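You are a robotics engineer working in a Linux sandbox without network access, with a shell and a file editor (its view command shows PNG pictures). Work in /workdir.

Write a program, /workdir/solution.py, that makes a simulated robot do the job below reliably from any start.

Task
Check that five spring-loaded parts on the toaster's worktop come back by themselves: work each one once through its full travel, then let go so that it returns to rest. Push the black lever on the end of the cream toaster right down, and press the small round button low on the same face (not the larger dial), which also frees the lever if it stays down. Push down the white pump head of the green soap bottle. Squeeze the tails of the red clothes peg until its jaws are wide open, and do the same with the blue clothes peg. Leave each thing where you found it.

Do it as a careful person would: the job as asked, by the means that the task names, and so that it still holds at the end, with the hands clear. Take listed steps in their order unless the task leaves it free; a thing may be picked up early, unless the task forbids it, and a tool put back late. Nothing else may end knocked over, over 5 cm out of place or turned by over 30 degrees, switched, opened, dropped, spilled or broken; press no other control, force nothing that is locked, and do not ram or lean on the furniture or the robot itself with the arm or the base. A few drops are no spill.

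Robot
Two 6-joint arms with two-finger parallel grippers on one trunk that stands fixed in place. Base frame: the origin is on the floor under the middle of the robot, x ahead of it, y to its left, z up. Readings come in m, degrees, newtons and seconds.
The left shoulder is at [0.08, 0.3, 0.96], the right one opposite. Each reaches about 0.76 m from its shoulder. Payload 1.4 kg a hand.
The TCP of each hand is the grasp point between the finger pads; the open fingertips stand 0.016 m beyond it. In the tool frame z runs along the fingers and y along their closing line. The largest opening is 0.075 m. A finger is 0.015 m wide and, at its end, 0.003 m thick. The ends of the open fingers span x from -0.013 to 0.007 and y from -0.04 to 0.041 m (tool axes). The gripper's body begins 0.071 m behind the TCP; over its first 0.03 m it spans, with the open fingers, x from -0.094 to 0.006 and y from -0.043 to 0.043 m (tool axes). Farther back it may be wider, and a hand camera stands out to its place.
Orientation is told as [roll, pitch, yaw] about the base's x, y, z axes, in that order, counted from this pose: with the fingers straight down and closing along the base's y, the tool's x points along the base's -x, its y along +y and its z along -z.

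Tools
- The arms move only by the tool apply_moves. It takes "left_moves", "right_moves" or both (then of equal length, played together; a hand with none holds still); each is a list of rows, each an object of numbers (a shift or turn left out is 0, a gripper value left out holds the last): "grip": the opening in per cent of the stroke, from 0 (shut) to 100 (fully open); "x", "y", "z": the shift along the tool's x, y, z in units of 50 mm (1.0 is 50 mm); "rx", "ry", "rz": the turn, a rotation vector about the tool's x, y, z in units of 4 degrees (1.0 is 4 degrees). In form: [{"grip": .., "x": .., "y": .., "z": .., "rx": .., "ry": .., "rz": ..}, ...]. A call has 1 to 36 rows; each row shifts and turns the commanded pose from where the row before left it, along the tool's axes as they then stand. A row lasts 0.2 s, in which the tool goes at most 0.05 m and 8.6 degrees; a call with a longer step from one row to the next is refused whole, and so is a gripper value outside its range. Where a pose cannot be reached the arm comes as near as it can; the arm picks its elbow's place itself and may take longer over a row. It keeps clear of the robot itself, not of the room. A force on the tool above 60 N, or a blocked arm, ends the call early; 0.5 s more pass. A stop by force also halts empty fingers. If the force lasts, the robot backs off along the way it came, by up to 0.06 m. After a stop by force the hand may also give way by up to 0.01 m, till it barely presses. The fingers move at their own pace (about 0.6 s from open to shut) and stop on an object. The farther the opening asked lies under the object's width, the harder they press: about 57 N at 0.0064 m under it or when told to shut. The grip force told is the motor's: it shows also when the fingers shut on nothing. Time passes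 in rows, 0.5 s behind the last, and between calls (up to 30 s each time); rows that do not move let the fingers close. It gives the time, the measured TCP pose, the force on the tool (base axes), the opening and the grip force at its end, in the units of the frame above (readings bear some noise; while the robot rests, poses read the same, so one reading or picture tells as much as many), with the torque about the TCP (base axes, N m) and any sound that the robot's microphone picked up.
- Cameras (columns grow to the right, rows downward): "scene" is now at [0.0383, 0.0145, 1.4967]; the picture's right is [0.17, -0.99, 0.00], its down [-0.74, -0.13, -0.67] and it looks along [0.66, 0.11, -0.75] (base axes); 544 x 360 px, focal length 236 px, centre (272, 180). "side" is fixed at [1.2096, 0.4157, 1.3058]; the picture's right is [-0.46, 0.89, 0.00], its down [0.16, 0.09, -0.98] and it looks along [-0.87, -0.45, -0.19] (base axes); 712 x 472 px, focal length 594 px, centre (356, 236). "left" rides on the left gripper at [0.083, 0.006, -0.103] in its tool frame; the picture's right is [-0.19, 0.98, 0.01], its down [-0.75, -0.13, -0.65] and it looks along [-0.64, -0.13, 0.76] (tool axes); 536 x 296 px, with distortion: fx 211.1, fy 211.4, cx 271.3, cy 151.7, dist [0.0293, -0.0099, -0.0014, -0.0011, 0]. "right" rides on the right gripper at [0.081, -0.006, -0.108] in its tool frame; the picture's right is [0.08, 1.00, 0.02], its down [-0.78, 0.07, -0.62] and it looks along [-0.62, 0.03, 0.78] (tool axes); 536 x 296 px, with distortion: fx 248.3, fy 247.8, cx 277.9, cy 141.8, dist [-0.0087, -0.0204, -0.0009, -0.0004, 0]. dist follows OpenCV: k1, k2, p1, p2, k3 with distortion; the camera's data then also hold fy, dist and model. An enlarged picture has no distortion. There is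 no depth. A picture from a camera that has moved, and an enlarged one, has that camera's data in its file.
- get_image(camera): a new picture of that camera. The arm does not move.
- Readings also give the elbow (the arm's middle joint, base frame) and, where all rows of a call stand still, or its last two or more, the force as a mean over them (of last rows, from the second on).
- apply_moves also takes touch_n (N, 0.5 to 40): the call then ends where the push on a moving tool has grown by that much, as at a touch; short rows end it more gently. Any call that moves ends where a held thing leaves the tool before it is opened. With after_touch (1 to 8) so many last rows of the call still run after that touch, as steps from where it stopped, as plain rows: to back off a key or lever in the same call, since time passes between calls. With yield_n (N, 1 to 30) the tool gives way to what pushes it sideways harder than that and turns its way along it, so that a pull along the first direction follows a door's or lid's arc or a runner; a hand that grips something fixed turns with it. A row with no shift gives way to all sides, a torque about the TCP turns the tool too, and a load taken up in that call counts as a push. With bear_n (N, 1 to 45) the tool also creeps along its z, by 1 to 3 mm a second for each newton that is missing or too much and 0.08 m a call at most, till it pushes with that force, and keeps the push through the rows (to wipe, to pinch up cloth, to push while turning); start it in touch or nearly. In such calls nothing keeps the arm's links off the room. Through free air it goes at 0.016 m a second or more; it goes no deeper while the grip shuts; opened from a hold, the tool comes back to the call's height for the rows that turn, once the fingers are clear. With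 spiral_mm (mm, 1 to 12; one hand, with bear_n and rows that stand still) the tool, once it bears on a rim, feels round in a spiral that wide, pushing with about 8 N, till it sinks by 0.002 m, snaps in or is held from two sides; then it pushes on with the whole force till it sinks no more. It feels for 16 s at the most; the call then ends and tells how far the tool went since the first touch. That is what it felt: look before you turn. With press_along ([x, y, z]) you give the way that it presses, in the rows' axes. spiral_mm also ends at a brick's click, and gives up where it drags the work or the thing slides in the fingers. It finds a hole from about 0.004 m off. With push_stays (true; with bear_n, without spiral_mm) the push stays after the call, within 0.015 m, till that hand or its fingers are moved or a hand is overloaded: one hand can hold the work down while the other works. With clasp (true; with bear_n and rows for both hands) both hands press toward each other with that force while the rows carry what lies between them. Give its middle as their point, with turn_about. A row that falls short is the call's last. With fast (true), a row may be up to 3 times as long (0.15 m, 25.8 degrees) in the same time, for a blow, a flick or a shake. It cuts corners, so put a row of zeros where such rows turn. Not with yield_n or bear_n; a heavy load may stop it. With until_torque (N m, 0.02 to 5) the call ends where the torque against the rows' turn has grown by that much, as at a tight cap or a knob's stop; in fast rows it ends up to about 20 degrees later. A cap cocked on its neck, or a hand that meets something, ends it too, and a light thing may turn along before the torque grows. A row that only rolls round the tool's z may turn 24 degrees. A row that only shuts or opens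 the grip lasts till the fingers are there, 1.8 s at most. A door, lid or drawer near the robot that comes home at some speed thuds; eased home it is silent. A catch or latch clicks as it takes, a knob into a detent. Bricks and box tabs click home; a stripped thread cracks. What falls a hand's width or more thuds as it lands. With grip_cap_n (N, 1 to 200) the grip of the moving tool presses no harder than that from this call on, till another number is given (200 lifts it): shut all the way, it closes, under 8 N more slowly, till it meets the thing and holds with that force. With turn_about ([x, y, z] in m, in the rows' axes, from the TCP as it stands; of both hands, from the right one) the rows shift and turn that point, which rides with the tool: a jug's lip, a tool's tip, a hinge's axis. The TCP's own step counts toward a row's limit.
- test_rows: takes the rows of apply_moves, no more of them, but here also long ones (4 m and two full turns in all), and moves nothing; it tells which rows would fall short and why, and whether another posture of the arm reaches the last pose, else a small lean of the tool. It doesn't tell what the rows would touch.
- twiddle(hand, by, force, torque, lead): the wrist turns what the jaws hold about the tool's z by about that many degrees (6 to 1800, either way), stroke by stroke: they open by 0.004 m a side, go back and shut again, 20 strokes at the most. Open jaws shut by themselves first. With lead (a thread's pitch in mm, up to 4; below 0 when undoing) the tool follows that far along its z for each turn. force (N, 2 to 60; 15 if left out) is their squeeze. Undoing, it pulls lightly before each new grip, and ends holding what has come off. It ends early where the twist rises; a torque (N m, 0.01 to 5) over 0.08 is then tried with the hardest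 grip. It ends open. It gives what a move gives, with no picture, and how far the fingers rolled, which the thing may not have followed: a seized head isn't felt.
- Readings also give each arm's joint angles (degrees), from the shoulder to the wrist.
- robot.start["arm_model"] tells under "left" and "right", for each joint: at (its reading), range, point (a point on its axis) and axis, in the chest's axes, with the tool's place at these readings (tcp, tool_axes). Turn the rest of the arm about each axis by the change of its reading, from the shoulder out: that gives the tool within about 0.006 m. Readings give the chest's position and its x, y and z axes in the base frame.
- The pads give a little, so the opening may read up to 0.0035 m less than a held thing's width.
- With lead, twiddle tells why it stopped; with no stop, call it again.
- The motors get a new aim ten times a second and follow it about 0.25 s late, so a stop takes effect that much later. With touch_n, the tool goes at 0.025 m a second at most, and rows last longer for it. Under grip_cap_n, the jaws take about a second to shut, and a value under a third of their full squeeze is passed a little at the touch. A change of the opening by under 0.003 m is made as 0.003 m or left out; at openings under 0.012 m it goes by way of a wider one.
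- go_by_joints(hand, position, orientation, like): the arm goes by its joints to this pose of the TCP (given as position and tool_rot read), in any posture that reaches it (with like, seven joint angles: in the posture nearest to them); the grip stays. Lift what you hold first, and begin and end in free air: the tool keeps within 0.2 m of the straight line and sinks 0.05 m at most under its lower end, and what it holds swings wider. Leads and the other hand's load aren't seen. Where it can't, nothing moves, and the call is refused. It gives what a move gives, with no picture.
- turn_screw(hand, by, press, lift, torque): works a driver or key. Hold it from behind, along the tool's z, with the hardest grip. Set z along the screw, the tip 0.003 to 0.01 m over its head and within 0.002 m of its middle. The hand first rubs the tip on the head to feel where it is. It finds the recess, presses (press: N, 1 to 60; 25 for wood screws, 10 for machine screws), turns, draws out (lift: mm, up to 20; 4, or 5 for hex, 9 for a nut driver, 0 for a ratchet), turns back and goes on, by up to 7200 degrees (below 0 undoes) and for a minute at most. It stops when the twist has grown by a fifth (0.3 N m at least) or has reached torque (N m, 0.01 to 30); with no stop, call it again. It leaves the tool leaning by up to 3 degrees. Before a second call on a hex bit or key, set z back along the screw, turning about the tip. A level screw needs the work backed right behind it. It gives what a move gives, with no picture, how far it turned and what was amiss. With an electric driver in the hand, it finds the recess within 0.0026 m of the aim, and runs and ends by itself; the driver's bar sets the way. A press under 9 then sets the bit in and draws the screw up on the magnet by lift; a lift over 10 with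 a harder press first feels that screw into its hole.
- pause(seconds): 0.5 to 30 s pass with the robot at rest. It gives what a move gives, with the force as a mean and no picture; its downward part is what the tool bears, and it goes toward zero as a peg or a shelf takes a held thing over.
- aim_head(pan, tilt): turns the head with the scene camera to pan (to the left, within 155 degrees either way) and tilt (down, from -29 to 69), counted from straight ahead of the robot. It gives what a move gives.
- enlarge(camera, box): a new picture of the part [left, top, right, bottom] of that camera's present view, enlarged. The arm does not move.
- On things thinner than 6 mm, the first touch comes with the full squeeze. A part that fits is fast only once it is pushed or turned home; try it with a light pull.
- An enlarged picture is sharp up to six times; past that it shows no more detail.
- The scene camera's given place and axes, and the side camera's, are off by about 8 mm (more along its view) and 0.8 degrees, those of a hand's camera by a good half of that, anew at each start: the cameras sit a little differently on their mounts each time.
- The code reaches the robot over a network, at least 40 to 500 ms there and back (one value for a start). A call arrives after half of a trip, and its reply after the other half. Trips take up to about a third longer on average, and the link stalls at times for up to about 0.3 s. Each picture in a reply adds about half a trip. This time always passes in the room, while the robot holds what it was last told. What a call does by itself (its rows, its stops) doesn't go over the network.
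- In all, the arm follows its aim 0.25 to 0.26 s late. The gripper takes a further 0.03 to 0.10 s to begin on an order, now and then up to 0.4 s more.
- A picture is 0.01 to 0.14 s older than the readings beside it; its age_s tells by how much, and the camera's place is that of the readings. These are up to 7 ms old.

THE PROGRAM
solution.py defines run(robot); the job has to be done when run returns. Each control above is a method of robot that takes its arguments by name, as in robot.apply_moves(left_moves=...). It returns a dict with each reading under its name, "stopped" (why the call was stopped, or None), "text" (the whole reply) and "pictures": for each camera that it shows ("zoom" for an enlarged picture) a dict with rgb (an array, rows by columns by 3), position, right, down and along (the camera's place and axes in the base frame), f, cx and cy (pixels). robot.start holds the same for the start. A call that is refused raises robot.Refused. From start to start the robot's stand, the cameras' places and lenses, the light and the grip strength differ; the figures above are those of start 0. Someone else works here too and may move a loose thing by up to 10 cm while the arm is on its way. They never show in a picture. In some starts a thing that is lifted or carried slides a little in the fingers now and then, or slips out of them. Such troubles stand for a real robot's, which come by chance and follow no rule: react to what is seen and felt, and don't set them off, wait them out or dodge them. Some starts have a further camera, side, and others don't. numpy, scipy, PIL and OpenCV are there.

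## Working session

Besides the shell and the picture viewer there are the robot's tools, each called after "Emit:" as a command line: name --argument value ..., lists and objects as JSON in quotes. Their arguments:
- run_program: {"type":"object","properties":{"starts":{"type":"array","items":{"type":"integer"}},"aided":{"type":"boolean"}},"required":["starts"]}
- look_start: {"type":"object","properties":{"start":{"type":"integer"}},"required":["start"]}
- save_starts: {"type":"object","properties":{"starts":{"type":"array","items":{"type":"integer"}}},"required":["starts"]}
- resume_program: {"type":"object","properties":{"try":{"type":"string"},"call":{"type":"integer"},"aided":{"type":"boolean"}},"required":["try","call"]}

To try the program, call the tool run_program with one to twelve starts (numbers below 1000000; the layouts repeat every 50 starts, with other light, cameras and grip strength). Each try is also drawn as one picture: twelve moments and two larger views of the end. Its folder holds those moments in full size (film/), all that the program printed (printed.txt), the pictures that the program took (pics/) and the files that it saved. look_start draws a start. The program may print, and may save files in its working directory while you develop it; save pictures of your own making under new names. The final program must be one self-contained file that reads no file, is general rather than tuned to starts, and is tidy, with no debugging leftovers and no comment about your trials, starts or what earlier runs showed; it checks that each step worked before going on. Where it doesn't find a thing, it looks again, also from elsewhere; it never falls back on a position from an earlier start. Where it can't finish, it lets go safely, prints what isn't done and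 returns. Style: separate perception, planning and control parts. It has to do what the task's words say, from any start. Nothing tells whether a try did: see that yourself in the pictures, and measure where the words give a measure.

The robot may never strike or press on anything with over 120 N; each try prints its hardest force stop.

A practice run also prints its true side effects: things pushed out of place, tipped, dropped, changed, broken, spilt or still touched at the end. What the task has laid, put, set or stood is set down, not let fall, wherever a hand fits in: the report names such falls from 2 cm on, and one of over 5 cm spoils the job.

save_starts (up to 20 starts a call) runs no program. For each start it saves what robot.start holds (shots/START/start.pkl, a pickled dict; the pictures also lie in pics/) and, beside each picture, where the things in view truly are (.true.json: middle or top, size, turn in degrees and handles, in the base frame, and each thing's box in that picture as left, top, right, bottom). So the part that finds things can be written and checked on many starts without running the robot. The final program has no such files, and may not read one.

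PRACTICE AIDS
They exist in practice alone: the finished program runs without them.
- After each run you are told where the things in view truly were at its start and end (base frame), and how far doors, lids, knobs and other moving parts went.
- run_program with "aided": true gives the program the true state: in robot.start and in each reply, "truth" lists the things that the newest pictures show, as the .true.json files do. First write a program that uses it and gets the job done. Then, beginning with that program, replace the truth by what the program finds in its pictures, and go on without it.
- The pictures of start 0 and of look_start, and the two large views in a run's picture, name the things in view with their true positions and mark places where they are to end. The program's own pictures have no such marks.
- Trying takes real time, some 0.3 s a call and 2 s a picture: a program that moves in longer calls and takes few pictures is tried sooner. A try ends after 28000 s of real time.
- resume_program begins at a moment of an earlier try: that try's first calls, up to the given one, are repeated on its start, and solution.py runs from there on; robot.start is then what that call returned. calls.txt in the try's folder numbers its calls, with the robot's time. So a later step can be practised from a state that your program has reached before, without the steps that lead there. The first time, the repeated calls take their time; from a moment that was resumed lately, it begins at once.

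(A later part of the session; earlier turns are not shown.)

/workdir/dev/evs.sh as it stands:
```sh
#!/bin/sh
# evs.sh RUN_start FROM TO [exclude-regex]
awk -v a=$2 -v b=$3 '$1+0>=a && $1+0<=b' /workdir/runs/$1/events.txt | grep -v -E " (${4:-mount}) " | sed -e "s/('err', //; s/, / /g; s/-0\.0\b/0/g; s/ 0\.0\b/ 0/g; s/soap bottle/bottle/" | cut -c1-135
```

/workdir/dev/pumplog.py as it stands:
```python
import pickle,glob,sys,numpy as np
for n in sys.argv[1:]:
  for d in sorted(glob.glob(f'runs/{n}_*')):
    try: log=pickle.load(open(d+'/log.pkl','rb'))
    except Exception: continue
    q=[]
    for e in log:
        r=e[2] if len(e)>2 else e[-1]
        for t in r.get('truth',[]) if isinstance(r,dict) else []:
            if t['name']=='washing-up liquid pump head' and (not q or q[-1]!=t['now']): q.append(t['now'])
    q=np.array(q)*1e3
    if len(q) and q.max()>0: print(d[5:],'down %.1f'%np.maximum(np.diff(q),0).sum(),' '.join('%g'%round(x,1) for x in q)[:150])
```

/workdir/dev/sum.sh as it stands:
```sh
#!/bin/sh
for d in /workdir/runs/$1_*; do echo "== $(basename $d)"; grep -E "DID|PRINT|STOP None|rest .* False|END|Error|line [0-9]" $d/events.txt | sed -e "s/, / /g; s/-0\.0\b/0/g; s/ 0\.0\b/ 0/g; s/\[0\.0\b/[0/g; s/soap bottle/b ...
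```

Emit:
run_program --starts '[5,10,6,7,0,13,16,17,18,19]' --aided true

```text
start 5: the program ran to its end; ended at 91 s after 54 calls; force stops 0; side effects: none; picture: runs/039_start5/film.png
truly, at the start (base frame, m): toaster lever middle [0.703, -0.239, 1.045], slid to -0.0 (shut 0.0, open 0.076); toaster cancel button middle [0.661, -0.138, 0.956], slid to -0.0 (shut 0.0, open 0.002); washing-up liquid pump head middle [0.671, 0.048, 1.082], slid to -0.0 (shut 0.0, open 0.016); seventh clothes peg jaw middle [0.573, 0.001, 0.923], turned to -0.0 degrees (shut 0.0, open 16.0); ninth clothes peg jaw middle [0.513, -0.049, 0.923], turned to -0.0 degrees (shut 0.0, open 16.0); toaster browning dial middle [0.612, -0.172, 0.956], turned to 100.0 degrees (shut 0.0, open 250.0); clothes peg middle [0.521, -0.048, 0.923], turned 13.0 degrees; toaster middle [0.723, -0.264, 1.013], turned -141.0 degrees; clothes peg middle [0.581, 0.005, 0.923], turned 37.0 degrees; washing-up liquid pump middle [0.684, 0.06, 0.986], turned -48.0 degrees
truly, at the end (base frame, m): toaster lever middle [0.703, -0.239, 1.045], slid to -0.0 (shut 0.0, open 0.076); toaster cancel button middle [0.661, -0.138, 0.956], slid to -0.0 (shut 0.0, open 0.002); washing-up liquid pump head middle [0.671, 0.048, 1.082], slid to -0.0 (shut 0.0, open 0.016); seventh clothes peg jaw middle [0.573, 0.001, 0.923], turned to -0.0 degrees (shut 0.0, open 16.0); ninth clothes peg jaw middle [0.513, -0.049, 0.923], turned to -0.0 degrees (shut 0.0, open 16.0); toaster browning dial middle [0.612, -0.172, 0.956], turned to 100.0 degrees (shut 0.0, open 250.0); clothes peg middle [0.521, -0.048, 0.923], turned 13.0 degrees; toaster middle [0.723, -0.264, 1.013], turned -141.0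 degrees; hood isolator switch middle [0.724, -0.49, 1.214], turned to 0.0 degrees (shut 0.0, open 50.0); clothes peg middle [0.581, 0.005, 0.923], turned 37.0 degrees; washing-up liquid pump middle [0.684, 0.06, 0.986], turned -48.0 degrees; fridge isolator switch middle [0.756, -0.465, 1.214], turned to 0.0 degrees (shut 0.0, open 50.0)
truly, parts that move: toaster lever slides from 0 (shut) to 76 (open) mm: -0 at the start, -0 to -0 on the way, -0 at the end; toaster cancel button slides from 0 (shut) to 2 (open) mm: -0 at the start, -0 to -0 on the way, -0 at the end; washing-up liquid pump head slides from 0 (shut) to 16 (open) mm: -0 at the start, -0 to 16 on the way, -0 at the end; seventh clothes peg jaw turns from 0 (shut) to 16 (open) degrees: -0 at the start, -0 to -0 on the way, -0 at the end; ninth clothes peg jaw turns from 0 (shut) to 16 (open) degrees: -0 at the start, -0 to -0 on the way, -0 at the end; toaster browning dial turns from 0 (shut) to 250 (open) degrees: 100 at the start, 100 to 100 on the way, 100 at the end; hood isolator switch turns from 0 (shut) to 50 (open) degrees: 0 at the start, 0 to 0 on the way, 0 at the end; fridge isolator switch turns from 0 (shut) to 50 (open) degrees: 0 at the start, 0 to 0 on the way, 0 at the end

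start 10: the program ran to its end; ended at 50 s after 35 calls; force stops 0; side effects: none; picture: runs/039_start10/film.png
truly, at the start (base frame, m): toaster lever middle [0.646, -0.095, 1.043], slid to -0.0 (shut 0.0, open 0.076); washing-up liquid pump head middle [0.533, 0.195, 1.08], slid to -0.0 (shut 0.0, open 0.016); seventh clothes peg jaw middle [0.553, 0.135, 0.922], turned to -0.0 degrees (shut 0.0, open 16.0); ninth clothes peg jaw middle [0.405, 0.072, 0.922], turned to -0.0 degrees (shut 0.0, open 16.0); clothes peg middle [0.408, 0.081, 0.922], turned 78.0 degrees; washing-up liquid pump middle [0.546, 0.207, 0.984], turned -50.0 degrees; clothes peg middle [0.553, 0.144, 0.922], turned 100.0 degrees; toaster browning dial middle [0.542, -0.051, 0.954], turned to 100.0 degrees (shut 0.0, open 250.0); toaster middle [0.671, -0.114, 1.011], turned -128.0 degrees; baking cupboard right door middle [0.386, 0.136, 0.515], turned to 0.0 degrees (shut 0.0, open 100.0); saucepan middle [0.721, 0.363, 0.965], turned -83.0 degrees
truly, at the end (base frame, m): toaster lever middle [0.646, -0.095, 1.043], slid to -0.0 (shut 0.0, open 0.076); toaster cancel button middle [0.581, -0.006, 0.954], slid to -0.0 (shut 0.0, open 0.002); washing-up liquid pump head middle [0.533, 0.195, 1.08], slid to -0.0 (shut 0.0, open 0.016); seventh clothes peg jaw middle [0.553, 0.135, 0.922], turned to -0.0 degrees (shut 0.0, open 16.0); ninth clothes peg jaw middle [0.405, 0.072, 0.922], turned to -0.0 degrees (shut 0.0, open 16.0); washing-up liquid pump middle [0.547, 0.207, 0.984], turned -50.0 degrees; clothes peg middle [0.408, 0.081, 0.922], turned 78.0 degrees; clothes peg middle [0.553, 0.144, 0.922], turned 100.0 degrees; toaster browning dial middle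 [0.542, -0.051, 0.954], turned to 100.0 degrees (shut 0.0, open 250.0); saucepan lid middle [0.71, 0.445, 1.032], turned -83.0 degrees; saucepan middle [0.721, 0.363, 0.965], turned -83.0 degrees; hood isolator switch middle [0.725, -0.335, 1.212], turned to 0.0 degrees (shut 0.0, open 50.0); toaster middle [0.671, -0.114, 1.011], turned -128.0 degrees; fridge isolator switch middle [0.749, -0.303, 1.212], turned to 0.0 degrees (shut 0.0, open 50.0)
truly, parts that move: toaster lever slides from 0 (shut) to 76 (open) mm: -0 at the start, -0 to -0 on the way, -0 at the end; washing-up liquid pump head slides from 0 (shut) to 16 (open) mm: -0 at the start, -0 to 16 on the way, -0 at the end; seventh clothes peg jaw turns from 0 (shut) to 16 (open) degrees: -0 at the start, -0 to -0 on the way, -0 at the end; ninth clothes peg jaw turns from 0 (shut) to 16 (open) degrees: -0 at the start, -0 to -0 on the way, -0 at the end; toaster browning dial turns from 0 (shut) to 250 (open) degrees: 100 at the start, 100 to 100 on the way, 100 at the end; baking cupboard right door turns from 0 (shut) to 100 (open) degrees: 0 at the start, 0 to 0 on the way, 0 at the end; hood isolator switch turns from 0 (shut) to 50 (open) degrees: 0 at the start, 0 to 0 on the way, 0 at the end; fridge isolator switch turns from 0 (shut) to 50 (open) degrees: 0 at the start, 0 to 0 on the way, 0 at the end

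start 6: the program ran to its end; ended at 101 s after 67 calls; force stops 0; side effects: spilled 3 ml or g; picture: runs/039_start6/film.png
truly, at the start (base frame, m): toaster lever middle [0.655, -0.258, 1.039], slid to -0.0 (shut 0.0, open 0.076); toaster cancel button middle [0.611, -0.157, 0.951], slid to -0.0 (shut 0.0, open 0.002); washing-up liquid pump head middle [0.671, 0.069, 1.077], slid to -0.0 (shut 0.0, open 0.016); seventh clothes peg jaw middle [0.508, -0.01, 0.918], turned to -0.0 degrees (shut 0.0, open 16.0); ninth clothes peg jaw middle [0.419, -0.115, 0.918], turned to -0.0 degrees (shut 0.0, open 16.0); clothes peg middle [0.428, -0.116, 0.918], turned -3.0 degrees; toaster browning dial middle [0.563, -0.192, 0.951], turned to 100.0 degrees (shut 0.0, open 250.0); clothes peg middle [0.509, -0.001, 0.918], turned 91.0 degrees; toaster middle [0.675, -0.282, 1.008], turned -141.0 degrees; washing-up liquid pump middle [0.688, 0.063, 0.981], turned -109.0 degrees
truly, at the end (base frame, m): toaster lever middle [0.655, -0.258, 1.039], slid to -0.0 (shut 0.0, open 0.076); toaster cancel button middle [0.611, -0.157, 0.951], slid to -0.0 (shut 0.0, open 0.002); washing-up liquid pump head middle [0.67, 0.069, 1.077], slid to -0.0 (shut 0.0, open 0.016); seventh clothes peg jaw middle [0.508, -0.01, 0.918], turned to -0.0 degrees (shut 0.0, open 16.0); ninth clothes peg jaw middle [0.419, -0.115, 0.918], turned to -0.0 degrees (shut 0.0, open 16.0); clothes peg middle [0.428, -0.116, 0.918], turned -3.0 degrees; toaster browning dial middle [0.563, -0.192, 0.951], turned to 100.0 degrees (shut 0.0, open 250.0); toaster middle [0.675, -0.282, 1.008], turned -141.0 degrees; hood isolator switch middle [0.679, -0.508, 1.209], turned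 to 0.0 degrees (shut 0.0, open 50.0); clothes peg middle [0.509, -0.001, 0.918], turned 91.0 degrees; fridge isolator switch middle [0.71, -0.483, 1.209], turned to 0.0 degrees (shut 0.0, open 50.0); washing-up liquid pump middle [0.687, 0.063, 0.981], turned -109.0 degrees
truly, parts that move: toaster lever slides from 0 (shut) to 76 (open) mm: -0 at the start, -0 to -0 on the way, -0 at the end; toaster cancel button slides from 0 (shut) to 2 (open) mm: -0 at the start, -0 to -0 on the way, -0 at the end; washing-up liquid pump head slides from 0 (shut) to 16 (open) mm: -0 at the start, -0 to 16 on the way, -0 at the end; seventh clothes peg jaw turns from 0 (shut) to 16 (open) degrees: -0 at the start, -0 to -0 on the way, -0 at the end; ninth clothes peg jaw turns from 0 (shut) to 16 (open) degrees: -0 at the start, -0 to -0 on the way, -0 at the end; toaster browning dial turns from 0 (shut) to 250 (open) degrees: 100 at the start, 100 to 100 on the way, 100 at the end; hood isolator switch turns from 0 (shut) to 50 (open) degrees: 0 at the start, 0 to 0 on the way, 0 at the end; fridge isolator switch turns from 0 (shut) to 50 (open) degrees: 0 at the start, 0 to 0 on the way, 0 at the end

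start 7: the program ran to its end; ended at 103 s after 65 calls; force stops 0; side effects: spilled 3 ml or g; picture: runs/039_start7/film.png
truly, at the start (base frame, m): toaster lever middle [0.634, -0.26, 1.032], slid to -0.0 (shut 0.0, open 0.076); toaster cancel button middle [0.583, -0.163, 0.944], slid to -0.0 (shut 0.0, open 0.002); washing-up liquid pump head middle [0.607, 0.064, 1.07], slid to -0.0 (shut 0.0, open 0.016); seventh clothes peg jaw middle [0.515, 0.046, 0.911], turned to -0.0 degrees (shut 0.0, open 16.0); ninth clothes peg jaw middle [0.434, -0.177, 0.911], turned to -0.0 degrees (shut 0.0, open 16.0); clothes peg middle [0.436, -0.168, 0.911], turned 83.0 degrees; toaster browning dial middle [0.537, -0.201, 0.944], turned to 100.0 degrees (shut 0.0, open 250.0); clothes peg middle [0.521, 0.053, 0.911], turned 52.0 degrees; washing-up liquid pump middle [0.625, 0.068, 0.973], turned -77.0 degrees; toaster middle [0.655, -0.283, 1.001], turned -136.0 degrees; saucepan middle [0.698, 0.252, 0.954], turned 174.0 degrees; saucepan lid middle [0.781, 0.244, 1.021], turned 174.0 degrees
truly, at the end (base frame, m): toaster lever middle [0.634, -0.26, 1.032], slid to -0.0 (shut 0.0, open 0.076); toaster cancel button middle [0.583, -0.163, 0.944], slid to -0.0 (shut 0.0, open 0.002); washing-up liquid pump head middle [0.607, 0.064, 1.07], slid to -0.0 (shut 0.0, open 0.016); seventh clothes peg jaw middle [0.515, 0.046, 0.911], turned to -0.0 degrees (shut 0.0, open 16.0); ninth clothes peg jaw middle [0.434, -0.177, 0.911], turned to -0.0 degrees (shut 0.0, open 16.0); clothes peg middle [0.436, -0.168, 0.911], turned 83.0 degrees; toaster browning dial middle [0.537, -0.201, 0.944], turned to 100.0 degrees (shut 0.0, open 250.0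); toaster middle [0.655, -0.283, 1.001], turned -136.0 degrees; clothes peg middle [0.521, 0.053, 0.911], turned 52.0 degrees; hood isolator switch middle [0.676, -0.508, 1.202], turned to 0.0 degrees (shut 0.0, open 50.0); fridge isolator switch middle [0.705, -0.481, 1.202], turned to 0.0 degrees (shut 0.0, open 50.0); washing-up liquid pump middle [0.625, 0.068, 0.973], turned -77.0 degrees; oven isolator switch middle [0.734, -0.453, 1.202], turned to 0.0 degrees (shut 0.0, open 50.0); saucepan middle [0.698, 0.252, 0.954], turned 174.0 degrees; dishwasher isolator switch middle [0.763, -0.426, 1.202], turned to 0.0 degrees (shut 0.0, open 50.0)
truly, parts that move: toaster lever slides from 0 (shut) to 76 (open) mm: -0 at the start, -0 to -0 on the way, -0 at the end; toaster cancel button slides from 0 (shut) to 2 (open) mm: -0 at the start, -0 to -0 on the way, -0 at the end; washing-up liquid pump head slides from 0 (shut) to 16 (open) mm: -0 at the start, -0 to 16 on the way, -0 at the end; seventh clothes peg jaw turns from 0 (shut) to 16 (open) degrees: -0 at the start, -0 to -0 on the way, -0 at the end; ninth clothes peg jaw turns from 0 (shut) to 16 (open) degrees: -0 at the start, -0 to -0 on the way, -0 at the end; toaster browning dial turns from 0 (shut) to 250 (open) degrees: 100 at the start, 100 to 100 on the way, 100 at the end; hood isolator switch turns from 0 (shut) to 50 (open) degrees: 0 at the start, 0 to 0 on the way, 0 at the end; fridge isolator switch turns from 0 (shut) to 50 (open) degrees: 0 at the start, 0 to 0 on the way, 0 at the end

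start 0: the program ran to its end; ended at 118 s after 60 calls; force stops 0; side effects: spilled 3 ml or g; picture: runs/039_start0/film.png
truly, at the start (base frame, m): toaster lever middle [0.712, -0.245, 1.036], slid to -0.0 (shut 0.0, open 0.076); toaster cancel button middle [0.664, -0.146, 0.948], slid to -0.0 (shut 0.0, open 0.002); washing-up liquid pump head middle [0.675, 0.133, 1.074], slid to -0.0 (shut 0.0, open 0.016); seventh clothes peg jaw middle [0.559, -0.022, 0.915], turned to -0.0 degrees (shut 0.0, open 16.0); ninth clothes peg jaw middle [0.537, -0.092, 0.915], turned to -0.0 degrees (shut 0.0, open 16.0); toaster browning dial middle [0.617, -0.184, 0.948], turned to 100.0 degrees (shut 0.0, open 250.0); clothes peg middle [0.544, -0.088, 0.915], turned 39.0 degrees; washing-up liquid pump middle [0.68, 0.15, 0.978], turned -18.0 degrees; clothes peg middle [0.568, -0.02, 0.915], turned 20.0 degrees; toaster middle [0.732, -0.269, 1.005], turned -138.0 degrees
truly, at the end (base frame, m): toaster lever middle [0.712, -0.245, 1.036], slid to -0.0 (shut 0.0, open 0.076); toaster cancel button middle [0.664, -0.146, 0.948], slid to -0.0 (shut 0.0, open 0.002); washing-up liquid pump head middle [0.675, 0.133, 1.074], slid to -0.0 (shut 0.0, open 0.016); seventh clothes peg jaw middle [0.559, -0.022, 0.915], turned to -0.0 degrees (shut 0.0, open 16.0); ninth clothes peg jaw middle [0.537, -0.092, 0.915], turned to -0.0 degrees (shut 0.0, open 16.0); toaster browning dial middle [0.617, -0.184, 0.948], turned to 100.0 degrees (shut 0.0, open 250.0); clothes peg middle [0.544, -0.088, 0.915], turned 39.0 degrees; washing-up liquid pump middle [0.68, 0.15, 0.978], turned -18.0 degrees; toaster middle [0.732, -0.269, 1.005], turned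 -138.0 degrees; clothes peg middle [0.568, -0.02, 0.915], turned 20.0 degrees; hood isolator switch middle [0.746, -0.495, 1.206], turned to 0.0 degrees (shut 0.0, open 50.0)
truly, parts that move: toaster lever slides from 0 (shut) to 76 (open) mm: -0 at the start, -0 to -0 on the way, -0 at the end; toaster cancel button slides from 0 (shut) to 2 (open) mm: -0 at the start, -0 to -0 on the way, -0 at the end; washing-up liquid pump head slides from 0 (shut) to 16 (open) mm: -0 at the start, -0 to 16 on the way, -0 at the end; seventh clothes peg jaw turns from 0 (shut) to 16 (open) degrees: -0 at the start, -0 to -0 on the way, -0 at the end; ninth clothes peg jaw turns from 0 (shut) to 16 (open) degrees: -0 at the start, -0 to -0 on the way, -0 at the end; toaster browning dial turns from 0 (shut) to 250 (open) degrees: 100 at the start, 100 to 100 on the way, 100 at the end; hood isolator switch turns from 0 (shut) to 50 (open) degrees: 0 at the start, 0 to 0 on the way, 0 at the end; kettle switch turns from 0 (shut) to 14 (open) degrees: 0 at the start, 0 to 0 on the way, 0 at the end

start 13: the program ran to its end; ended at 101 s after 57 calls; force stops 0; side effects: none; picture: runs/039_start13/film.png
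truly, at the start (base frame, m): toaster lever middle [0.639, -0.238, 1.036], slid to -0.0 (shut 0.0, open 0.076); toaster cancel button middle [0.588, -0.14, 0.948], slid to -0.0 (shut 0.0, open 0.002); washing-up liquid pump head middle [0.579, 0.068, 1.074], slid to -0.0 (shut 0.0, open 0.016); seventh clothes peg jaw middle [0.587, -0.01, 0.915], turned to -0.0 degrees (shut 0.0, open 16.0); ninth clothes peg jaw middle [0.412, -0.142, 0.915], turned to -0.0 degrees (shut 0.0, open 16.0); clothes peg middle [0.412, -0.133, 0.915], turned 91.0 degrees; toaster browning dial middle [0.542, -0.179, 0.948], turned to 100.0 degrees (shut 0.0, open 250.0); washing-up liquid pump middle [0.584, 0.085, 0.978], turned -18.0 degrees; clothes peg middle [0.596, -0.01, 0.915], turned 7.0 degrees; toaster middle [0.66, -0.26, 1.005], turned -137.0 degrees; saucepan middle [0.759, 0.18, 0.959], turned -115.0 degrees; saucepan lid middle [0.795, 0.255, 1.025], turned -115.0 degrees
truly, at the end (base frame, m): toaster lever middle [0.639, -0.238, 1.036], slid to -0.0 (shut 0.0, open 0.076); toaster cancel button middle [0.588, -0.14, 0.948], slid to -0.0 (shut 0.0, open 0.002); washing-up liquid pump head middle [0.579, 0.068, 1.074], slid to -0.0 (shut 0.0, open 0.016); seventh clothes peg jaw middle [0.587, -0.01, 0.915], turned to -0.0 degrees (shut 0.0, open 16.0); ninth clothes peg jaw middle [0.412, -0.142, 0.915], turned to -0.0 degrees (shut 0.0, open 16.0); clothes peg middle [0.412, -0.133, 0.915], turned 91.0 degrees; toaster browning dial middle [0.542, -0.179, 0.948], turned to 100.0 degrees (shut 0.0, open 250.0); toaster middle [0.66, -0.26, 1.005], turned -137.0 degrees; washing-up liquid pump middle [0.584, 0.086, 0.978], turned -18.0 degrees; hood isolator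 switch middle [0.681, -0.486, 1.206], turned to 0.0 degrees (shut 0.0, open 50.0); fridge isolator switch middle [0.71, -0.458, 1.206], turned to 0.0 degrees (shut 0.0, open 50.0); oven isolator switch middle [0.739, -0.431, 1.206], turned to 0.0 degrees (shut 0.0, open 50.0)
truly, parts that move: toaster lever slides from 0 (shut) to 76 (open) mm: -0 at the start, -0 to -0 on the way, -0 at the end; toaster cancel button slides from 0 (shut) to 2 (open) mm: -0 at the start, -0 to -0 on the way, -0 at the end; washing-up liquid pump head slides from 0 (shut) to 16 (open) mm: -0 at the start, -0 to 16 on the way, -0 at the end; seventh clothes peg jaw turns from 0 (shut) to 16 (open) degrees: -0 at the start, -0 to -0 on the way, -0 at the end; ninth clothes peg jaw turns from 0 (shut) to 16 (open) degrees: -0 at the start, -0 to -0 on the way, -0 at the end; toaster browning dial turns from 0 (shut) to 250 (open) degrees: 100 at the start, 100 to 100 on the way, 100 at the end; hood isolator switch turns from 0 (shut) to 50 (open) degrees: 0 at the start, 0 to 0 on the way, 0 at the end; fridge isolator switch turns from 0 (shut) to 50 (open) degrees: 0 at the start, 0 to 0 on the way, 0 at the end

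start 16: the program ran to its end; ended at 99 s after 58 calls; force stops 0; side effects: spilled 3 ml or g; picture: runs/039_start16/film.png
truly, at the start (base frame, m): toaster lever middle [0.672, -0.247, 1.036], slid to -0.0 (shut 0.0, open 0.076); washing-up liquid pump head middle [0.612, 0.141, 1.074], slid to -0.0 (shut 0.0, open 0.016); seventh clothes peg jaw middle [0.53, -0.008, 0.914], turned to -0.0 degrees (shut 0.0, open 16.0); ninth clothes peg jaw middle [0.403, -0.131, 0.914], turned to -0.0 degrees (shut 0.0, open 16.0); clothes peg middle [0.411, -0.129, 0.914], turned 20.0 degrees; washing-up liquid pump middle [0.617, 0.158, 0.977], turned -16.0 degrees; toaster browning dial middle [0.575, -0.188, 0.948], turned to 100.0 degrees (shut 0.0, open 250.0); clothes peg middle [0.538, -0.009, 0.914], turned -2.0 degrees; saucepan middle [0.755, 0.175, 0.959], turned -119.0 degrees; toaster middle [0.694, -0.269, 1.005], turned -136.0 degrees; saucepan lid middle [0.795, 0.248, 1.025], turned -119.0 degrees
truly, at the end (base frame, m): toaster lever middle [0.672, -0.247, 1.036], slid to -0.0 (shut 0.0, open 0.076); toaster cancel button middle [0.621, -0.149, 0.948], slid to -0.0 (shut 0.0, open 0.002); washing-up liquid pump head middle [0.612, 0.141, 1.074], slid to -0.0 (shut 0.0, open 0.016); seventh clothes peg jaw middle [0.53, -0.008, 0.914], turned to -0.0 degrees (shut 0.0, open 16.0); ninth clothes peg jaw middle [0.403, -0.131, 0.914], turned to -0.0 degrees (shut 0.0, open 16.0); clothes peg middle [0.411, -0.129, 0.914], turned 20.0 degrees; toaster browning dial middle [0.575, -0.188, 0.948], turned to 100.0 degrees (shut 0.0, open 250.0); washing-up liquid pump middle [0.617, 0.158, 0.977], turned -16.0 degrees; toaster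 middle [0.694, -0.269, 1.005], turned -136.0 degrees; hood isolator switch middle [0.715, -0.495, 1.206], turned to 0.0 degrees (shut 0.0, open 50.0); clothes peg middle [0.538, -0.009, 0.914], turned -2.0 degrees; fridge isolator switch middle [0.744, -0.467, 1.206], turned to 0.0 degrees (shut 0.0, open 50.0)
truly, parts that move: toaster lever slides from 0 (shut) to 76 (open) mm: -0 at the start, -0 to -0 on the way, -0 at the end; washing-up liquid pump head slides from 0 (shut) to 16 (open) mm: -0 at the start, -0 to 16 on the way, -0 at the end; seventh clothes peg jaw turns from 0 (shut) to 16 (open) degrees: -0 at the start, -0 to -0 on the way, -0 at the end; ninth clothes peg jaw turns from 0 (shut) to 16 (open) degrees: -0 at the start, -0 to -0 on the way, -0 at the end; toaster browning dial turns from 0 (shut) to 250 (open) degrees: 100 at the start, 100 to 100 on the way, 100 at the end; hood isolator switch turns from 0 (shut) to 50 (open) degrees: 0 at the start, 0 to 0 on the way, 0 at the end; fridge isolator switch turns from 0 (shut) to 50 (open) degrees: 0 at the start, 0 to 0 on the way, 0 at the end; toaster cancel button slides from 0 (shut) to 2 (open) mm: -0 at the start, -0 to -0 on the way, -0 at the end

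start 17: the program ran to its end; ended at 52 s after 37 calls; force stops 0; side effects: none; picture: runs/039_start17/film.png
truly, at the start (base frame, m): toaster lever middle [0.599, -0.249, 1.037], slid to -0.0 (shut 0.0, open 0.076); washing-up liquid pump head middle [0.518, 0.103, 1.075], slid to -0.0 (shut 0.0, open 0.016); seventh clothes peg jaw middle [0.439, 0.032, 0.917], turned to -0.0 degrees (shut 0.0, open 16.0); ninth clothes peg jaw middle [0.435, -0.124, 0.917], turned to -0.0 degrees (shut 0.0, open 16.0); washing-up liquid pump middle [0.536, 0.101, 0.979], turned -96.0 degrees; toaster browning dial middle [0.506, -0.184, 0.949], turned to 100.0 degrees (shut 0.0, open 250.0); clothes peg middle [0.448, 0.029, 0.917], turned -12.0 degrees; clothes peg middle [0.444, -0.128, 0.917], turned -20.0 degrees; toaster middle [0.619, -0.272, 1.006], turned -140.0 degrees; saucepan middle [0.765, 0.178, 0.96], turned -178.0 degrees
truly, at the end (base frame, m): toaster lever middle [0.599, -0.249, 1.037], slid to -0.0 (shut 0.0, open 0.076); toaster cancel button middle [0.555, -0.148, 0.949], slid to -0.0 (shut 0.0, open 0.002); washing-up liquid pump head middle [0.518, 0.103, 1.075], slid to -0.0 (shut 0.0, open 0.016); seventh clothes peg jaw middle [0.439, 0.032, 0.917], turned to -0.0 degrees (shut 0.0, open 16.0); ninth clothes peg jaw middle [0.435, -0.124, 0.917], turned to -0.0 degrees (shut 0.0, open 16.0); toaster browning dial middle [0.506, -0.184, 0.949], turned to 100.0 degrees (shut 0.0, open 250.0); clothes peg middle [0.444, -0.128, 0.917], turned -20.0 degrees; toaster middle [0.619, -0.272, 1.006], turned -140.0 degrees; washing-up liquid pump middle [0.536, 0.101, 0.979], turned -96.0 degrees; hood isolator switch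 middle [0.626, -0.499, 1.207], turned to 0.0 degrees (shut 0.0, open 50.0); fridge isolator switch middle [0.657, -0.473, 1.207], turned to 0.0 degrees (shut 0.0, open 50.0); clothes peg middle [0.448, 0.029, 0.917], turned -12.0 degrees; oven isolator switch middle [0.687, -0.448, 1.207], turned to 0.0 degrees (shut 0.0, open 50.0); dishwasher isolator switch middle [0.718, -0.422, 1.207], turned to 0.0 degrees (shut 0.0, open 50.0)
truly, parts that move: toaster lever slides from 0 (shut) to 76 (open) mm: -0 at the start, -0 to -0 on the way, -0 at the end; washing-up liquid pump head slides from 0 (shut) to 16 (open) mm: -0 at the start, -0 to 16 on the way, -0 at the end; seventh clothes peg jaw turns from 0 (shut) to 16 (open) degrees: -0 at the start, -0 to -0 on the way, -0 at the end; ninth clothes peg jaw turns from 0 (shut) to 16 (open) degrees: -0 at the start, -0 to -0 on the way, -0 at the end; toaster browning dial turns from 0 (shut) to 250 (open) degrees: 100 at the start, 100 to 100 on the way, 100 at the end; toaster cancel button slides from 0 (shut) to 2 (open) mm: -0 at the start, -0 to -0 on the way, -0 at the end; hood isolator switch turns from 0 (shut) to 50 (open) degrees: 0 at the start, 0 to 0 on the way, 0 at the end; fridge isolator switch turns from 0 (shut) to 50 (open) degrees: 0 at the start, 0 to 0 on the way, 0 at the end

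start 18: the program ran to its end; ended at 115 s after 60 calls; force stops 0; side effects: none; picture: runs/039_start18/film.png
truly, at the start (base frame, m): toaster lever middle [0.649, -0.234, 1.046], slid to -0.0 (shut 0.0, open 0.076); toaster cancel button middle [0.607, -0.132, 0.958], slid to -0.0 (shut 0.0, open 0.002); washing-up liquid pump head middle [0.607, 0.153, 1.084], slid to -0.0 (shut 0.0, open 0.016); seventh clothes peg jaw middle [0.503, 0.034, 0.925], turned to -0.0 degrees (shut 0.0, open 16.0); ninth clothes peg jaw middle [0.469, -0.051, 0.925], turned to -0.0 degrees (shut 0.0, open 16.0); washing-up liquid pump middle [0.62, 0.165, 0.987], turned -48.0 degrees; clothes peg middle [0.506, 0.042, 0.925], turned 73.0 degrees; toaster browning dial middle [0.558, -0.166, 0.958], turned to 100.0 degrees (shut 0.0, open 250.0); clothes peg middle [0.477, -0.047, 0.925], turned 36.0 degrees; toaster middle [0.669, -0.258, 1.015], turned -142.0 degrees; baking cupboard right door middle [0.451, 0.052, 0.519], turned to 0.0 degrees (shut 0.0, open 100.0)
truly, at the end (base frame, m): toaster lever middle [0.649, -0.234, 1.046], slid to -0.0 (shut 0.0, open 0.076); toaster cancel button middle [0.607, -0.132, 0.958], slid to -0.0 (shut 0.0, open 0.002); washing-up liquid pump head middle [0.607, 0.153, 1.084], slid to -0.0 (shut 0.0, open 0.016); seventh clothes peg jaw middle [0.503, 0.034, 0.925], turned to -0.0 degrees (shut 0.0, open 16.0); ninth clothes peg jaw middle [0.469, -0.051, 0.925], turned to -0.0 degrees (shut 0.0, open 16.0); toaster browning dial middle [0.558, -0.166, 0.958], turned to 100.0 degrees (shut 0.0, open 250.0); toaster middle [0.669, -0.258, 1.015], turned -142.0 degrees; washing-up liquid pump middle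 [0.621, 0.165, 0.987], turned -48.0 degrees; clothes peg middle [0.477, -0.047, 0.925], turned 36.0 degrees; clothes peg middle [0.506, 0.042, 0.925], turned 73.0 degrees; hood isolator switch middle [0.669, -0.485, 1.216], turned to 0.0 degrees (shut 0.0, open 50.0); fridge isolator switch middle [0.701, -0.46, 1.216], turned to 0.0 degrees (shut 0.0, open 50.0); oven isolator switch middle [0.732, -0.435, 1.216], turned to 0.0 degrees (shut 0.0, open 50.0); dishwasher isolator switch middle [0.763, -0.41, 1.216], turned to 0.0 degrees (shut 0.0, open 50.0)
truly, parts that move: toaster lever slides from 0 (shut) to 76 (open) mm: -0 at the start, -0 to -0 on the way, -0 at the end; toaster cancel button slides from 0 (shut) to 2 (open) mm: -0 at the start, -0 to -0 on the way, -0 at the end; washing-up liquid pump head slides from 0 (shut) to 16 (open) mm: -0 at the start, -0 to 16 on the way, -0 at the end; seventh clothes peg jaw turns from 0 (shut) to 16 (open) degrees: -0 at the start, -0 to -0 on the way, -0 at the end; ninth clothes peg jaw turns from 0 (shut) to 16 (open) degrees: -0 at the start, -0 to -0 on the way, -0 at the end; toaster browning dial turns from 0 (shut) to 250 (open) degrees: 100 at the start, 100 to 100 on the way, 100 at the end; baking cupboard right door turns from 0 (shut) to 100 (open) degrees: 0 at the start, 0 to 0 on the way, 0 at the end; fridge isolator switch turns from 0 (shut) to 50 (open) degrees: 0 at the start, 0 to 0 on the way, 0 at the end

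start 19: the program ran to its end; ended at 54 s after 35 calls; force stops 0; side effects: none; picture: runs/039_start19/film.png
truly, at the start (base frame, m): toaster lever middle [0.648, -0.18, 1.034], slid to -0.0 (shut 0.0, open 0.076); toaster cancel button middle [0.598, -0.082, 0.946], slid to -0.0 (shut 0.0, open 0.002); washing-up liquid pump head middle [0.543, 0.157, 1.072], slid to -0.0 (shut 0.0, open 0.016); seventh clothes peg jaw middle [0.575, 0.06, 0.913], turned to -0.0 degrees (shut 0.0, open 16.0); ninth clothes peg jaw middle [0.471, -0.026, 0.913], turned to -0.0 degrees (shut 0.0, open 16.0); washing-up liquid pump middle [0.561, 0.16, 0.975], turned -80.0 degrees; toaster browning dial middle [0.551, -0.12, 0.946], turned to 100.0 degrees (shut 0.0, open 250.0); clothes peg middle [0.47, -0.017, 0.913], turned 102.0 degrees; clothes peg middle [0.576, 0.069, 0.913], turned 89.0 degrees; toaster middle [0.669, -0.202, 1.003], turned -137.0 degrees; baking cupboard right door middle [0.427, 0.09, 0.507], turned to 0.0 degrees (shut 0.0, open 100.0); saucepan middle [0.773, 0.257, 0.957], turned -168.0 degrees
truly, at the end (base frame, m): toaster lever middle [0.648, -0.18, 1.034], slid to -0.0 (shut 0.0, open 0.076); toaster cancel button middle [0.598, -0.082, 0.946], slid to -0.0 (shut 0.0, open 0.002); washing-up liquid pump head middle [0.543, 0.157, 1.072], slid to -0.0 (shut 0.0, open 0.016); seventh clothes peg jaw middle [0.575, 0.06, 0.913], turned to -0.0 degrees (shut 0.0, open 16.0); ninth clothes peg jaw middle [0.471, -0.026, 0.913], turned to -0.0 degrees (shut 0.0, open 16.0); washing-up liquid pump middle [0.561, 0.16, 0.975], turned -80.0 degrees; toaster browning dial middle [0.551, -0.12, 0.946], turned to 100.0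 degrees (shut 0.0, open 250.0); toaster middle [0.669, -0.202, 1.003], turned -137.0 degrees; clothes peg middle [0.47, -0.017, 0.913], turned 102.0 degrees; clothes peg middle [0.576, 0.069, 0.913], turned 89.0 degrees; fridge isolator switch middle [0.717, -0.401, 1.204], turned to 0.0 degrees (shut 0.0, open 50.0); oven isolator switch middle [0.746, -0.374, 1.204], turned to 0.0 degrees (shut 0.0, open 50.0); dishwasher isolator switch middle [0.775, -0.347, 1.204], turned to 0.0 degrees (shut 0.0, open 50.0)
truly, parts that move: toaster lever slides from 0 (shut) to 76 (open) mm: -0 at the start, -0 to -0 on the way, -0 at the end; toaster cancel button slides from 0 (shut) to 2 (open) mm: -0 at the start, -0 to -0 on the way, -0 at the end; washing-up liquid pump head slides from 0 (shut) to 16 (open) mm: -0 at the start, -0 to 16 on the way, -0 at the end; seventh clothes peg jaw turns from 0 (shut) to 16 (open) degrees: -0 at the start, -0 to -0 on the way, -0 at the end; ninth clothes peg jaw turns from 0 (shut) to 16 (open) degrees: -0 at the start, -0 to -0 on the way, -0 at the end; toaster browning dial turns from 0 (shut) to 250 (open) degrees: 100 at the start, 100 to 100 on the way, 100 at the end; baking cupboard right door turns from 0 (shut) to 100 (open) degrees: 0 at the start, 0 to 0 on the way, 0 at the end; hood isolator switch turns from 0 (shut) to 50 (open) degrees: 0 at the start, 0 to 0 on the way, 0 at the end
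```

```bash
cd /workdir && sh dev/sum.sh 039; python3 dev/pumplog.py 039; for s in 6 7 0 16; do echo == $s; sh dev/evs.sh 039_start$s 20 400 | grep -E "bear|plan|trav 0.0[01][1-9]|trav 0.01" | sed -e 's/soap bottle//; s/(.err.*off/off/' | cut -c1-130; done
```

```text
== 039_start0
 30 PRINT second hand: the bottle is not where it was seen
 47 push_down bottle None [(l 28.6 0 [1.9 3.4 -12.1]) (r 14.4 0 [0.8 -1.1 -14.5])] [0 0 0.016 0 0]
 60 PRINT All five parts came back.
 60 END t 117.0 cpu 10 moved [(toas 0 0) (soap 0 0) (red  0 0) (blue 0 0)]
== 039_start10
 27 push_down bottle None [(l 42.9 0 [-0.2 2.1 -16.3])] [0 0 0.016 0 0]
 35 PRINT All five parts came back.
 35 END t 49.7 cpu 7 moved [(toas 0 0) (soap 1 0) (red  0 0) (blue 0 0)]
== 039_start13
 44 push_down bottle None [(l 39.0 0 [1.9 2.5 -18.0]) (r 8.0 0 [2.5 -2.2 -16.6])] [0 0 0.016 0 0]
 57 PRINT All five parts came back.
 57 END t 99.3 cpu 10 moved [(toas 0 0) (soap 0 0) (blue 0 0) (red  0 0)]
== 039_start16
 45 push_down bottle None [(l 35.2 0 [1.2 0.3 -16.9]) (r 7.8 0 [-1.2 -0.2 -14.8])] [0 0 0.016 0 0]
 58 PRINT All five parts came back.
 58 END t 97.9 cpu 10 moved [(toas 0 0) (soap 0 0) (red  0 0) (blue 0 0)]
== 039_start17
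 29 push_down bottle None [(l 46.0 0 [0.4 1.1 -13.8])] [0 0 0.016 0 0]
 37 PRINT All five parts came back.
 37 END t 51.2 cpu 7 moved [(toas 0 0) (soap 0 0) (red  0 0) (blue 0 0)]
== 039_start18
 47 push_down bottle None [(l 35.2 0 [0.8 0 -15.9]) (r 9.8 0 [-4.3 2.4 -19.2])] [0 0 0.016 0 0]
 60 PRINT All five parts came back.
 60 END t 112.4 cpu 10 moved [(toas 0 0) (soap 1 0) (red  0 0) (blue 0 0)]
== 039_start19
 27 push_down bottle None [(l 42.9 0 [-0.6 1.2 -16.8])] [0 0 0.016 0 0]
 35 PRINT All five parts came back.
 35 END t 53.1 cpu 6 moved [(toas 0 0) (soap 0 0) (red  0 0) (blue 0 0)]
== 039_start5
 41 push_down bottle None [(l 23.1 0 [0.4 2.1 -16.1]) (r 18.0 0 [-0.5 -1.3 -20.0])] [0 0 0.016 0 0]
 54 PRINT All five parts came back.
 54 END t 90.3 cpu 10 moved [(toas 0 0) (soap 0 0) (red  0 0) (blue 0 0)]
== 039_start6
 54 push_down bottle None [(l 29.0 0 [-0.4 -1.2 -15.5]) (r 15.0 0 [-1.7 0 -11.8])] [0 0 0.016 0 0]
 67 PRINT All five parts came back.
 67 END t 100.1 cpu 12 moved [(toas 0 0) (soap 0 0) (red  0 0) (blue 0 0)]
== 039_start7
 52 push_down bottle None [(l 33.0 0 [1.4 0.1 -12.7]) (r 10.0 0 [-3.8 0.2 -17.8])] [0 0 0.016 0 0]
 65 PRINT All five parts came back.
 65 END t 101.4 cpu 11 moved [(toas 0 0) (soap 0 0) (red  0 0) (blue 0 0)]
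039_start0 down 16.1 -0 9.6 10.9 10.8 11.4 16 12 -0
039_start10 down 16.0 -0 16 -0
039_start13 down 16.1 -0 16 15.9 16 -0
039_start16 down 16.0 -0 14.8 15.8 16 -0
039_start17 down 16.0 -0 16 -0
039_start18 down 16.0 -0 16 -0
039_start19 down 16.0 -0 16 -0
039_start5 down 16.0 -0 16 -0
039_start6 down 16.1 -0 13.1 13 13.2 16 -0
039_start7 down 16.0 -0 13.1 14.4 14.7 16 14.9 14.8 -0
== 6
 27 bear 0 rel [0.6 -0.4 0.5] F [-9.0 -3.4 0.3] [0 0 0 0 0] [0 0 0 0]
 28 bear 11.0 rel [-0.3 -0.1 -20.9] F [1.5 1.4 11.7] [0 0 0.0131 0 0] [0 0 0 0]
 31 bear 13.0 rel [-0.6 -0.5 -10.7] F [4.0 1.7 12.3] [0 0 0.0132 0 0] [-1 -1 0 0]
 34 bear 15.0 rel [-0.4 -2.1 -15.1] F [-1.6 0.1 14.5] [0 0 0.016 0 0] [-1 0 0 0]
 36 plan bottle 18.4 [-68 90 -90] tipover -90 askew 0
 39 look bottle [0.87] [-2.3 1.4 -4.3 0.4 0 11.8]) off [-0.1 0 0 2.6 1.3 1.6] rel [18.1 -21.6 54.9] trav 0.0118
 41 look bottle [0.67] [-2.0 0.1 -4.6 0.6 0 11.8]) off [-0.1 -0.1 0 2.8 0.8 1.7] rel [2.0 -0.2 12.0] trav 0.0118
 43 look bottle [0.74] [-1.2 -0.7 -4.7 0.7 0 11.8]) off [-0.1 -0.1 0 2.9 0.1 1.1] rel [3.1 -0.6 -5.6] trav 0.0118
 45 look bottle [0.72] [-1.6 -0.7 -5.0 0.8 0 11.8]) off [-0.1 -0.1 0 3.0 0 0.8] rel [1.0 -1.7 -3.6] trav 0.0118
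 46 bear 0 rel [0.4 -0.7 -7.9] F [0.1 0.1 1.9] [0 0 0.016 0 0] [-1 0 0 0]
 47 bear 24.0 rel [-1.2 -0.3 -28.2] F [0.5 0 25.9] [0 0 0.016 0 0] [-1 0 0 0]
 48 look bottle [0.71] [-3.7 0 -4.8 0.9 0 14.2]) off [-0.1 -0.8 -1.4 3.6 0 0.5] rel [-3.4 -0.5 -14.0] trav 0.0142
 49 bear 26.4 rel [-0.5 -2.0 -16.9] F [1.1 -0.5 26.4] [0 0 0.016 0 0] [-2 1 0 0]
 50 look bottle [0.74] [-3.6 -0.3 -4.6 0.9 0 15.4]) off [-0.1 -0.8 -1.5 3.2 -0.1 0.6] rel [-1.2 -1.1 -15.6] trav 0.0154
 51 bear 28.0 rel [-1.0 -0.9 -16.7] F [0.5 -0.8 28.5] [0 0 0.016 0 0] [-2 1 0 0]
 52 look bottle [0.77] [-3.2 -0.6 -4.9 0.9 0 15.4]) off [-0.1 -0.9 -1.5 3.2 -0.2 0.6] rel [-0.3 -1.2 -15.4] trav 0.0154
 53 bear 29.0 rel [-0.4 -1.2 -16.1] F [-1.3 0.6 29.2] [0 0 0.016 0 0] [-2 1 0 0]
 54 look bottle [0.76] [-3.6 -0.7 -5.1 1.0 0 15.3]) off [-0.1 -0.9 -1.5 3.2 -0.3 0.7] rel [-0.4 -1.2 -15.5] trav 0.0153
 55 bear 0 rel [-1.6 -0.9 5.0] F [-2.0 -0.1 -3.1] [0 0 0.016 0 0] [-1 0 0 0]
 60 bear 0 rel [0.8 -0.2 13.2] F [-8.0 -2.2 -2.1] [0 0 0 0 0] [-1 0 0 0]
== 7
 25 bear 0 rel [0.2 0.3 1.1] F [2.0 -0.5 0.6] [0 0 0 0 0] [0 0 0 0]
 26 bear 30.0 rel [-2.1 0.8 -31.6] F [1.3 -0.4 32.6] [0 0 0.0131 0 0] [0 0 0 0]
 27 look bottle [0.65] [-2.7 3.9 -2.3 0.6 0 11.5]) off [0.5 -1.1 -2.0 1.8 -0.1 -1.7] rel [1.4 0.3 -11.2] trav 0.0115
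 28 bear 33.0 rel [0.4 0.6 -13.4] F [-4.6 0.4 32.5] [0 0 0.0144 0 0] [0 0 0 0]
 29 look bottle [0.65] [-2.6 3.5 -2.9 0.7 0 12.8]) off [0.5 -1.1 -2.0 2.0 -0.4 -1.9] rel [1.4 0.1 -12.7] trav 0.0128
 29 plan bottle 21.9 [68 74 90] tipover 74 askew -9
 32 look bottle [0.75] [15.7 9.5 3.8 -0.2 0 12.7]) off [-0.7 -0.1 0.1 -1.0 -0.5 1.4] rel [57.1 10.7 50.8] trav 0.0127
 35 look bottle [0.59] [13.6 9.5 4.6 -0.4 0 12.7]) off [-0.8 0.1 0.2 -1.3 -0.7 1.3] rel [-2.6 -0.1 11.3] trav 0.0127
 35 look bottle [0.41] [13.6 9.5 4.6 -0.4 0 12.7]) off [-0.8 0.1 0.2 -1.3 -0.7 1.3] rel [-2.6 -0.1 11.3] trav 0.0127
 37 look bottle [0.53] [10.9 6.5 4.0 -0.4 0 12.7]) off [-0.7 0.2 0.3 -0.7 -0.2 1.5] rel [-5.6 -1.4 -10.5] trav 0.0127
 39 look bottle [0.57] [9.4 3.8 2.7 -0.5 0 12.7]) off [-0.6 0.1 0.2 -0.2 0 1.4] rel [-4.7 -2.8 -11.2] trav 0.0127
 41 look bottle [0.6] [7.0 2.6 1.8 -0.8 0 12.7]) off [-0.6 0.2 0.3 0.4 0.1 1.4] rel [-5.4 -2.3 -12.1] trav 0.0127
 43 look bottle [0.65] [6.6 1.9 1.0 -0.9 0 12.7]) off [-0.5 0.1 0.3 0.7 0.1 1.0] rel [-2.3 -2.3 -7.9] trav 0.0127
 45 look bottle [0.67] [5.0 1.0 0.3 -1.2 0 12.7]) off [-0.5 0.1 0.3 1.2 0.1 0.7] rel [-2.0 -2.7 -6.9] trav 0.0127
 46 bear 0 rel [-1.1 0.6 -11.0] F [7.0 3.1 1.6] [0 0 0.0147 0 0] [0 0 0 0]
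 47 bear 6.0 rel [-0.5 -0.5 -17.6] F [10.2 3.5 6.4] [0 0 0.016 0 0] [0 0 0 0]
 48 look bottle [0.68] [1.3 0.1 2.2 -1.5 0 16.5]) off [-0.5 1.0 -2.1 3.2 -0.2 -0.3] rel [-5.0 -0.4 -17.5] trav 0.0165
 49 bear 8.0 rel [-4.8 0.6 -18.5] F [6.5 3.2 8.7] [0 0 0.016 0 0] [0 0 0 0]
 50 look bottle [0.71] [2.0 0 2.7 -1.4 0 17.1]) off [-0.5 1.0 -2.1 2.8 -0.3 -0.4] rel [-4.3 0 -17.9] trav 0.0171
 51 bear 10.0 rel [-4.1 -0.1 -20.9] F [-1.6 0.5 9.6] [0 0 0.016 0 0] [0 0 0 0]
 52 look bottle [0.7] [2.5 0.5 2.5 -1.4 0 17.1]) off [-0.5 0.9 -2.2 2.5 -0.4 -0.4] rel [-3.8 0.2 -17.8] trav 0.0171
 53 bear 0 rel [-0.6 -0.1 5.0] F [-8.2 -2.5 -3.1] [0 0 0.0149 0 0] [0 0 0 0]
 58 bear 0 rel [0.4 0.2 5.8] F [-2.3 -0.2 -1.5] [0 0 0 0 0] [0 0 0 0]
== 0
 23 bear 0 rel [2.0 0.4 0.8] F [2.5 -0.6 2.0] [0 0 0 0 0] [0 0 0 0]
 24 bear 26.0 rel [2.1 2.5 -30.7] F [-4.3 -1.9 26.0] [0 0 0.0096 0 0] [0 0 0 0]
 26 bear 28.6 rel [1.1 1.6 -10.4] F [-1.1 -1.0 29.0] [0 0 0.0109 0 0] [0 0 0 0]
 27 look bottle [0.68] [-6.0 -0.7 0.8 -1.5 0 12.0]) off [-0.2 -1.2 -1.6 5.3 -0.4 1.1] rel [1.9 3.4 -12.1] trav 0.012
 27 plan bottle 27.8 [72 86 -90] tipover -86 askew 4
 30 look bottle [0.37] [-7.9 -3.4 9.5 -1.4 0 12.1]) off [0.0 0 0 0 0 0] rel [46.5 15.5 53.3] trav 0.0121
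 33 plan bottle 28.4 [44 86 90] tipover 86 askew -4
 36 look bottle [0.88] [-1.1 -6.0 6.4 -0.3 0 12.1]) off [0.2 -0.5 -0.1 1.1 1.4 -3.6] rel [16.7 -55.1 51.1] trav 0.0121
 38 look bottle [0.68] [0.6 -6.5 6.8 -0.3 0 12.1]) off [0.3 -0.4 -0.1 1.1 1.0 -3.5] rel [-1.1 -3.2 11.6] trav 0.0121
 40 look bottle [0.75] [1.6 -5.0 7.3 -0.4 0 12.1]) off [0.2 -0.4 -0.1 0.9 0.8 -3.6] rel [1.1 0.4 -11.9] trav 0.0121
 41 bear 0 rel [-0.7 -1.0 -12.5] F [-6.5 -3.2 0.3] [0 0 0.0114 0 0] [0 0 0 0]
 42 bear 10.4 rel [0.1 0.7 -25.9] F [1.3 0.7 10.4] [0 0 0.016 0 0] [0 0 0 0]
 43 look bottle [0.71] [2.7 -4.2 6.3 -0.3 0 14.4]) off [0.3 -1.0 -0.3 0.8 1.1 -3.2] rel [1.8 -0.3 -14.7] trav 0.0144
 44 bear 12.4 rel [-0.9 -3.2 -17.9] F [-5.9 -4.0 11.9] [0 0 0.016 0 0] [0 0 0 0]
 45 look bottle [0.74] [2.8 -3.2 5.2 -0.1 0 14.0]) off [0.2 -1.2 -0.4 0.9 1.6 -3.3] rel [1.2 -1.0 -14.4] trav 0.014
 46 bear 14.4 rel [1.0 -0.8 -14.3] F [0.6 -0.5 16.0] [0 0 0.016 0 0] [0 0 0 0]
 47 look bottle [0.72] [3.3 -3.6 5.4 0 0 14.5]) off [0.2 -1.2 -0.4 0.8 1.8 -3.4] rel [0.8 -1.1 -14.5] trav 0.0145
 48 bear 0 rel [1.1 0.8 6.4] F [-0.1 0.1 -1.9] [0 0 0.012 0 0] [0 0 0 0]
 53 bear 0 rel [-0.2 -1.0 9.9] F [-1.9 -1.4 -0.9] [0 0 0 0 0] [0 0 0 0]
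== 16
 25 bear 0 rel [0.2 -0.7 0.8] F [-7.1 -0.3 -1.4] [0 0 0 0 0] [0 0 0 0]
 26 bear 32.0 rel [1.0 0 -27.9] F [-2.8 0.5 32.6] [0 0 0.0148 0 0] [0 0 0 0]
 27 look bottle [0.67] [10.0 -2.0 -6.3 -0.3 0 15.5]) off [0.1 -1.1 -0.5 -0.7 -1.6 -3.2] rel [1.2 0.5 -15.5] trav 0.0155
 28 bear 35.2 rel [0.5 -0.2 -17.2] F [-1.3 -0.9 35.2] [0 0 0.0158 0 0] [0 0 0 0]
 29 look bottle [0.68] [9.8 -1.4 -6.2 -0.3 0 16.6]) off [0.1 -1.1 -0.5 -0.9 -1.6 -3.2] rel [1.2 0.3 -16.9] trav 0.0166
 29 plan bottle 22.7 [76 90 90] tipover 90 askew 0
 32 look bottle [0.87] [6.7 3.9 -7.9 2.5 0 16.0]) off [0.1 -0.2 0.4 -0.2 -0.7 1.5] rel [49.8 -66.3 47.6] trav 0.016
 34 look bottle [0.76] [8.4 3.7 -4.4 2.4 0 16.0]) off [0.2 0.3 0.5 -1.3 -1.3 1.4] rel [-1.1 -4.3 3.1] trav 0.016
 36 look bottle [0.6] [9.2 2.0 -3.7 2.3 0 16.0]) off [0.3 0.3 0.5 -1.8 -1.7 1.7] rel [-1.6 -3.2 -4.4] trav 0.016
 38 look bottle [0.61] [9.0 3.1 -3.6 2.2 0 16.0]) off [0.2 0.3 0.5 -1.8 -1.8 1.5] rel [-0.9 -2.2 -15.1] trav 0.016
 39 bear 0 rel [0.5 -0.8 -11.0] F [-2.6 -1.0 1.5] [0 0 0.016 0 0] [0 0 0 0]
 40 bear 3.8 rel [-1.0 -1.4 -17.9] F [5.9 2.7 5.5] [0 0 0.016 0 0] [0 0 0 0]
 41 look bottle [0.62] [8.6 2.4 -2.9 2.1 0 15.6]) off [0.1 0.2 -0.3 -0.9 -1.9 1.5] rel [-0.9 -0.7 -14.4] trav 0.0156
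 42 bear 5.8 rel [-0.9 -0.5 -15.7] F [3.7 3.1 6.0] [0 0 0.016 0 0] [0 0 0 0]
 43 look bottle [0.62] [8.7 2.5 -2.8 2.1 0 15.6]) off [0.2 0.2 -0.3 -1.1 -1.9 1.6] rel [-0.7 -0.8 -14.7] trav 0.0156
 44 bear 7.8 rel [-1.3 -1.3 -15.3] F [2.7 3.2 8.2] [0 0 0.016 0 0] [0 0 0 0]
 45 look bottle [0.63] [8.2 2.6 -2.6 2.1 0 15.7]) off [0.1 0.2 -0.3 -1.2 -1.8 1.7] rel [-1.2 -0.2 -14.8] trav 0.0157
 46 bear 0 rel [-0.5 1.6 -3.6] F [4.4 1.5 -2.2] [0 0 0.016 0 0] [0 0 0 0]
 51 bear 0 rel [-0.6 0.7 4.0] F [-0.1 -0.9 -1.2] [0 0 0 0 0] [0 0 0 0]
```

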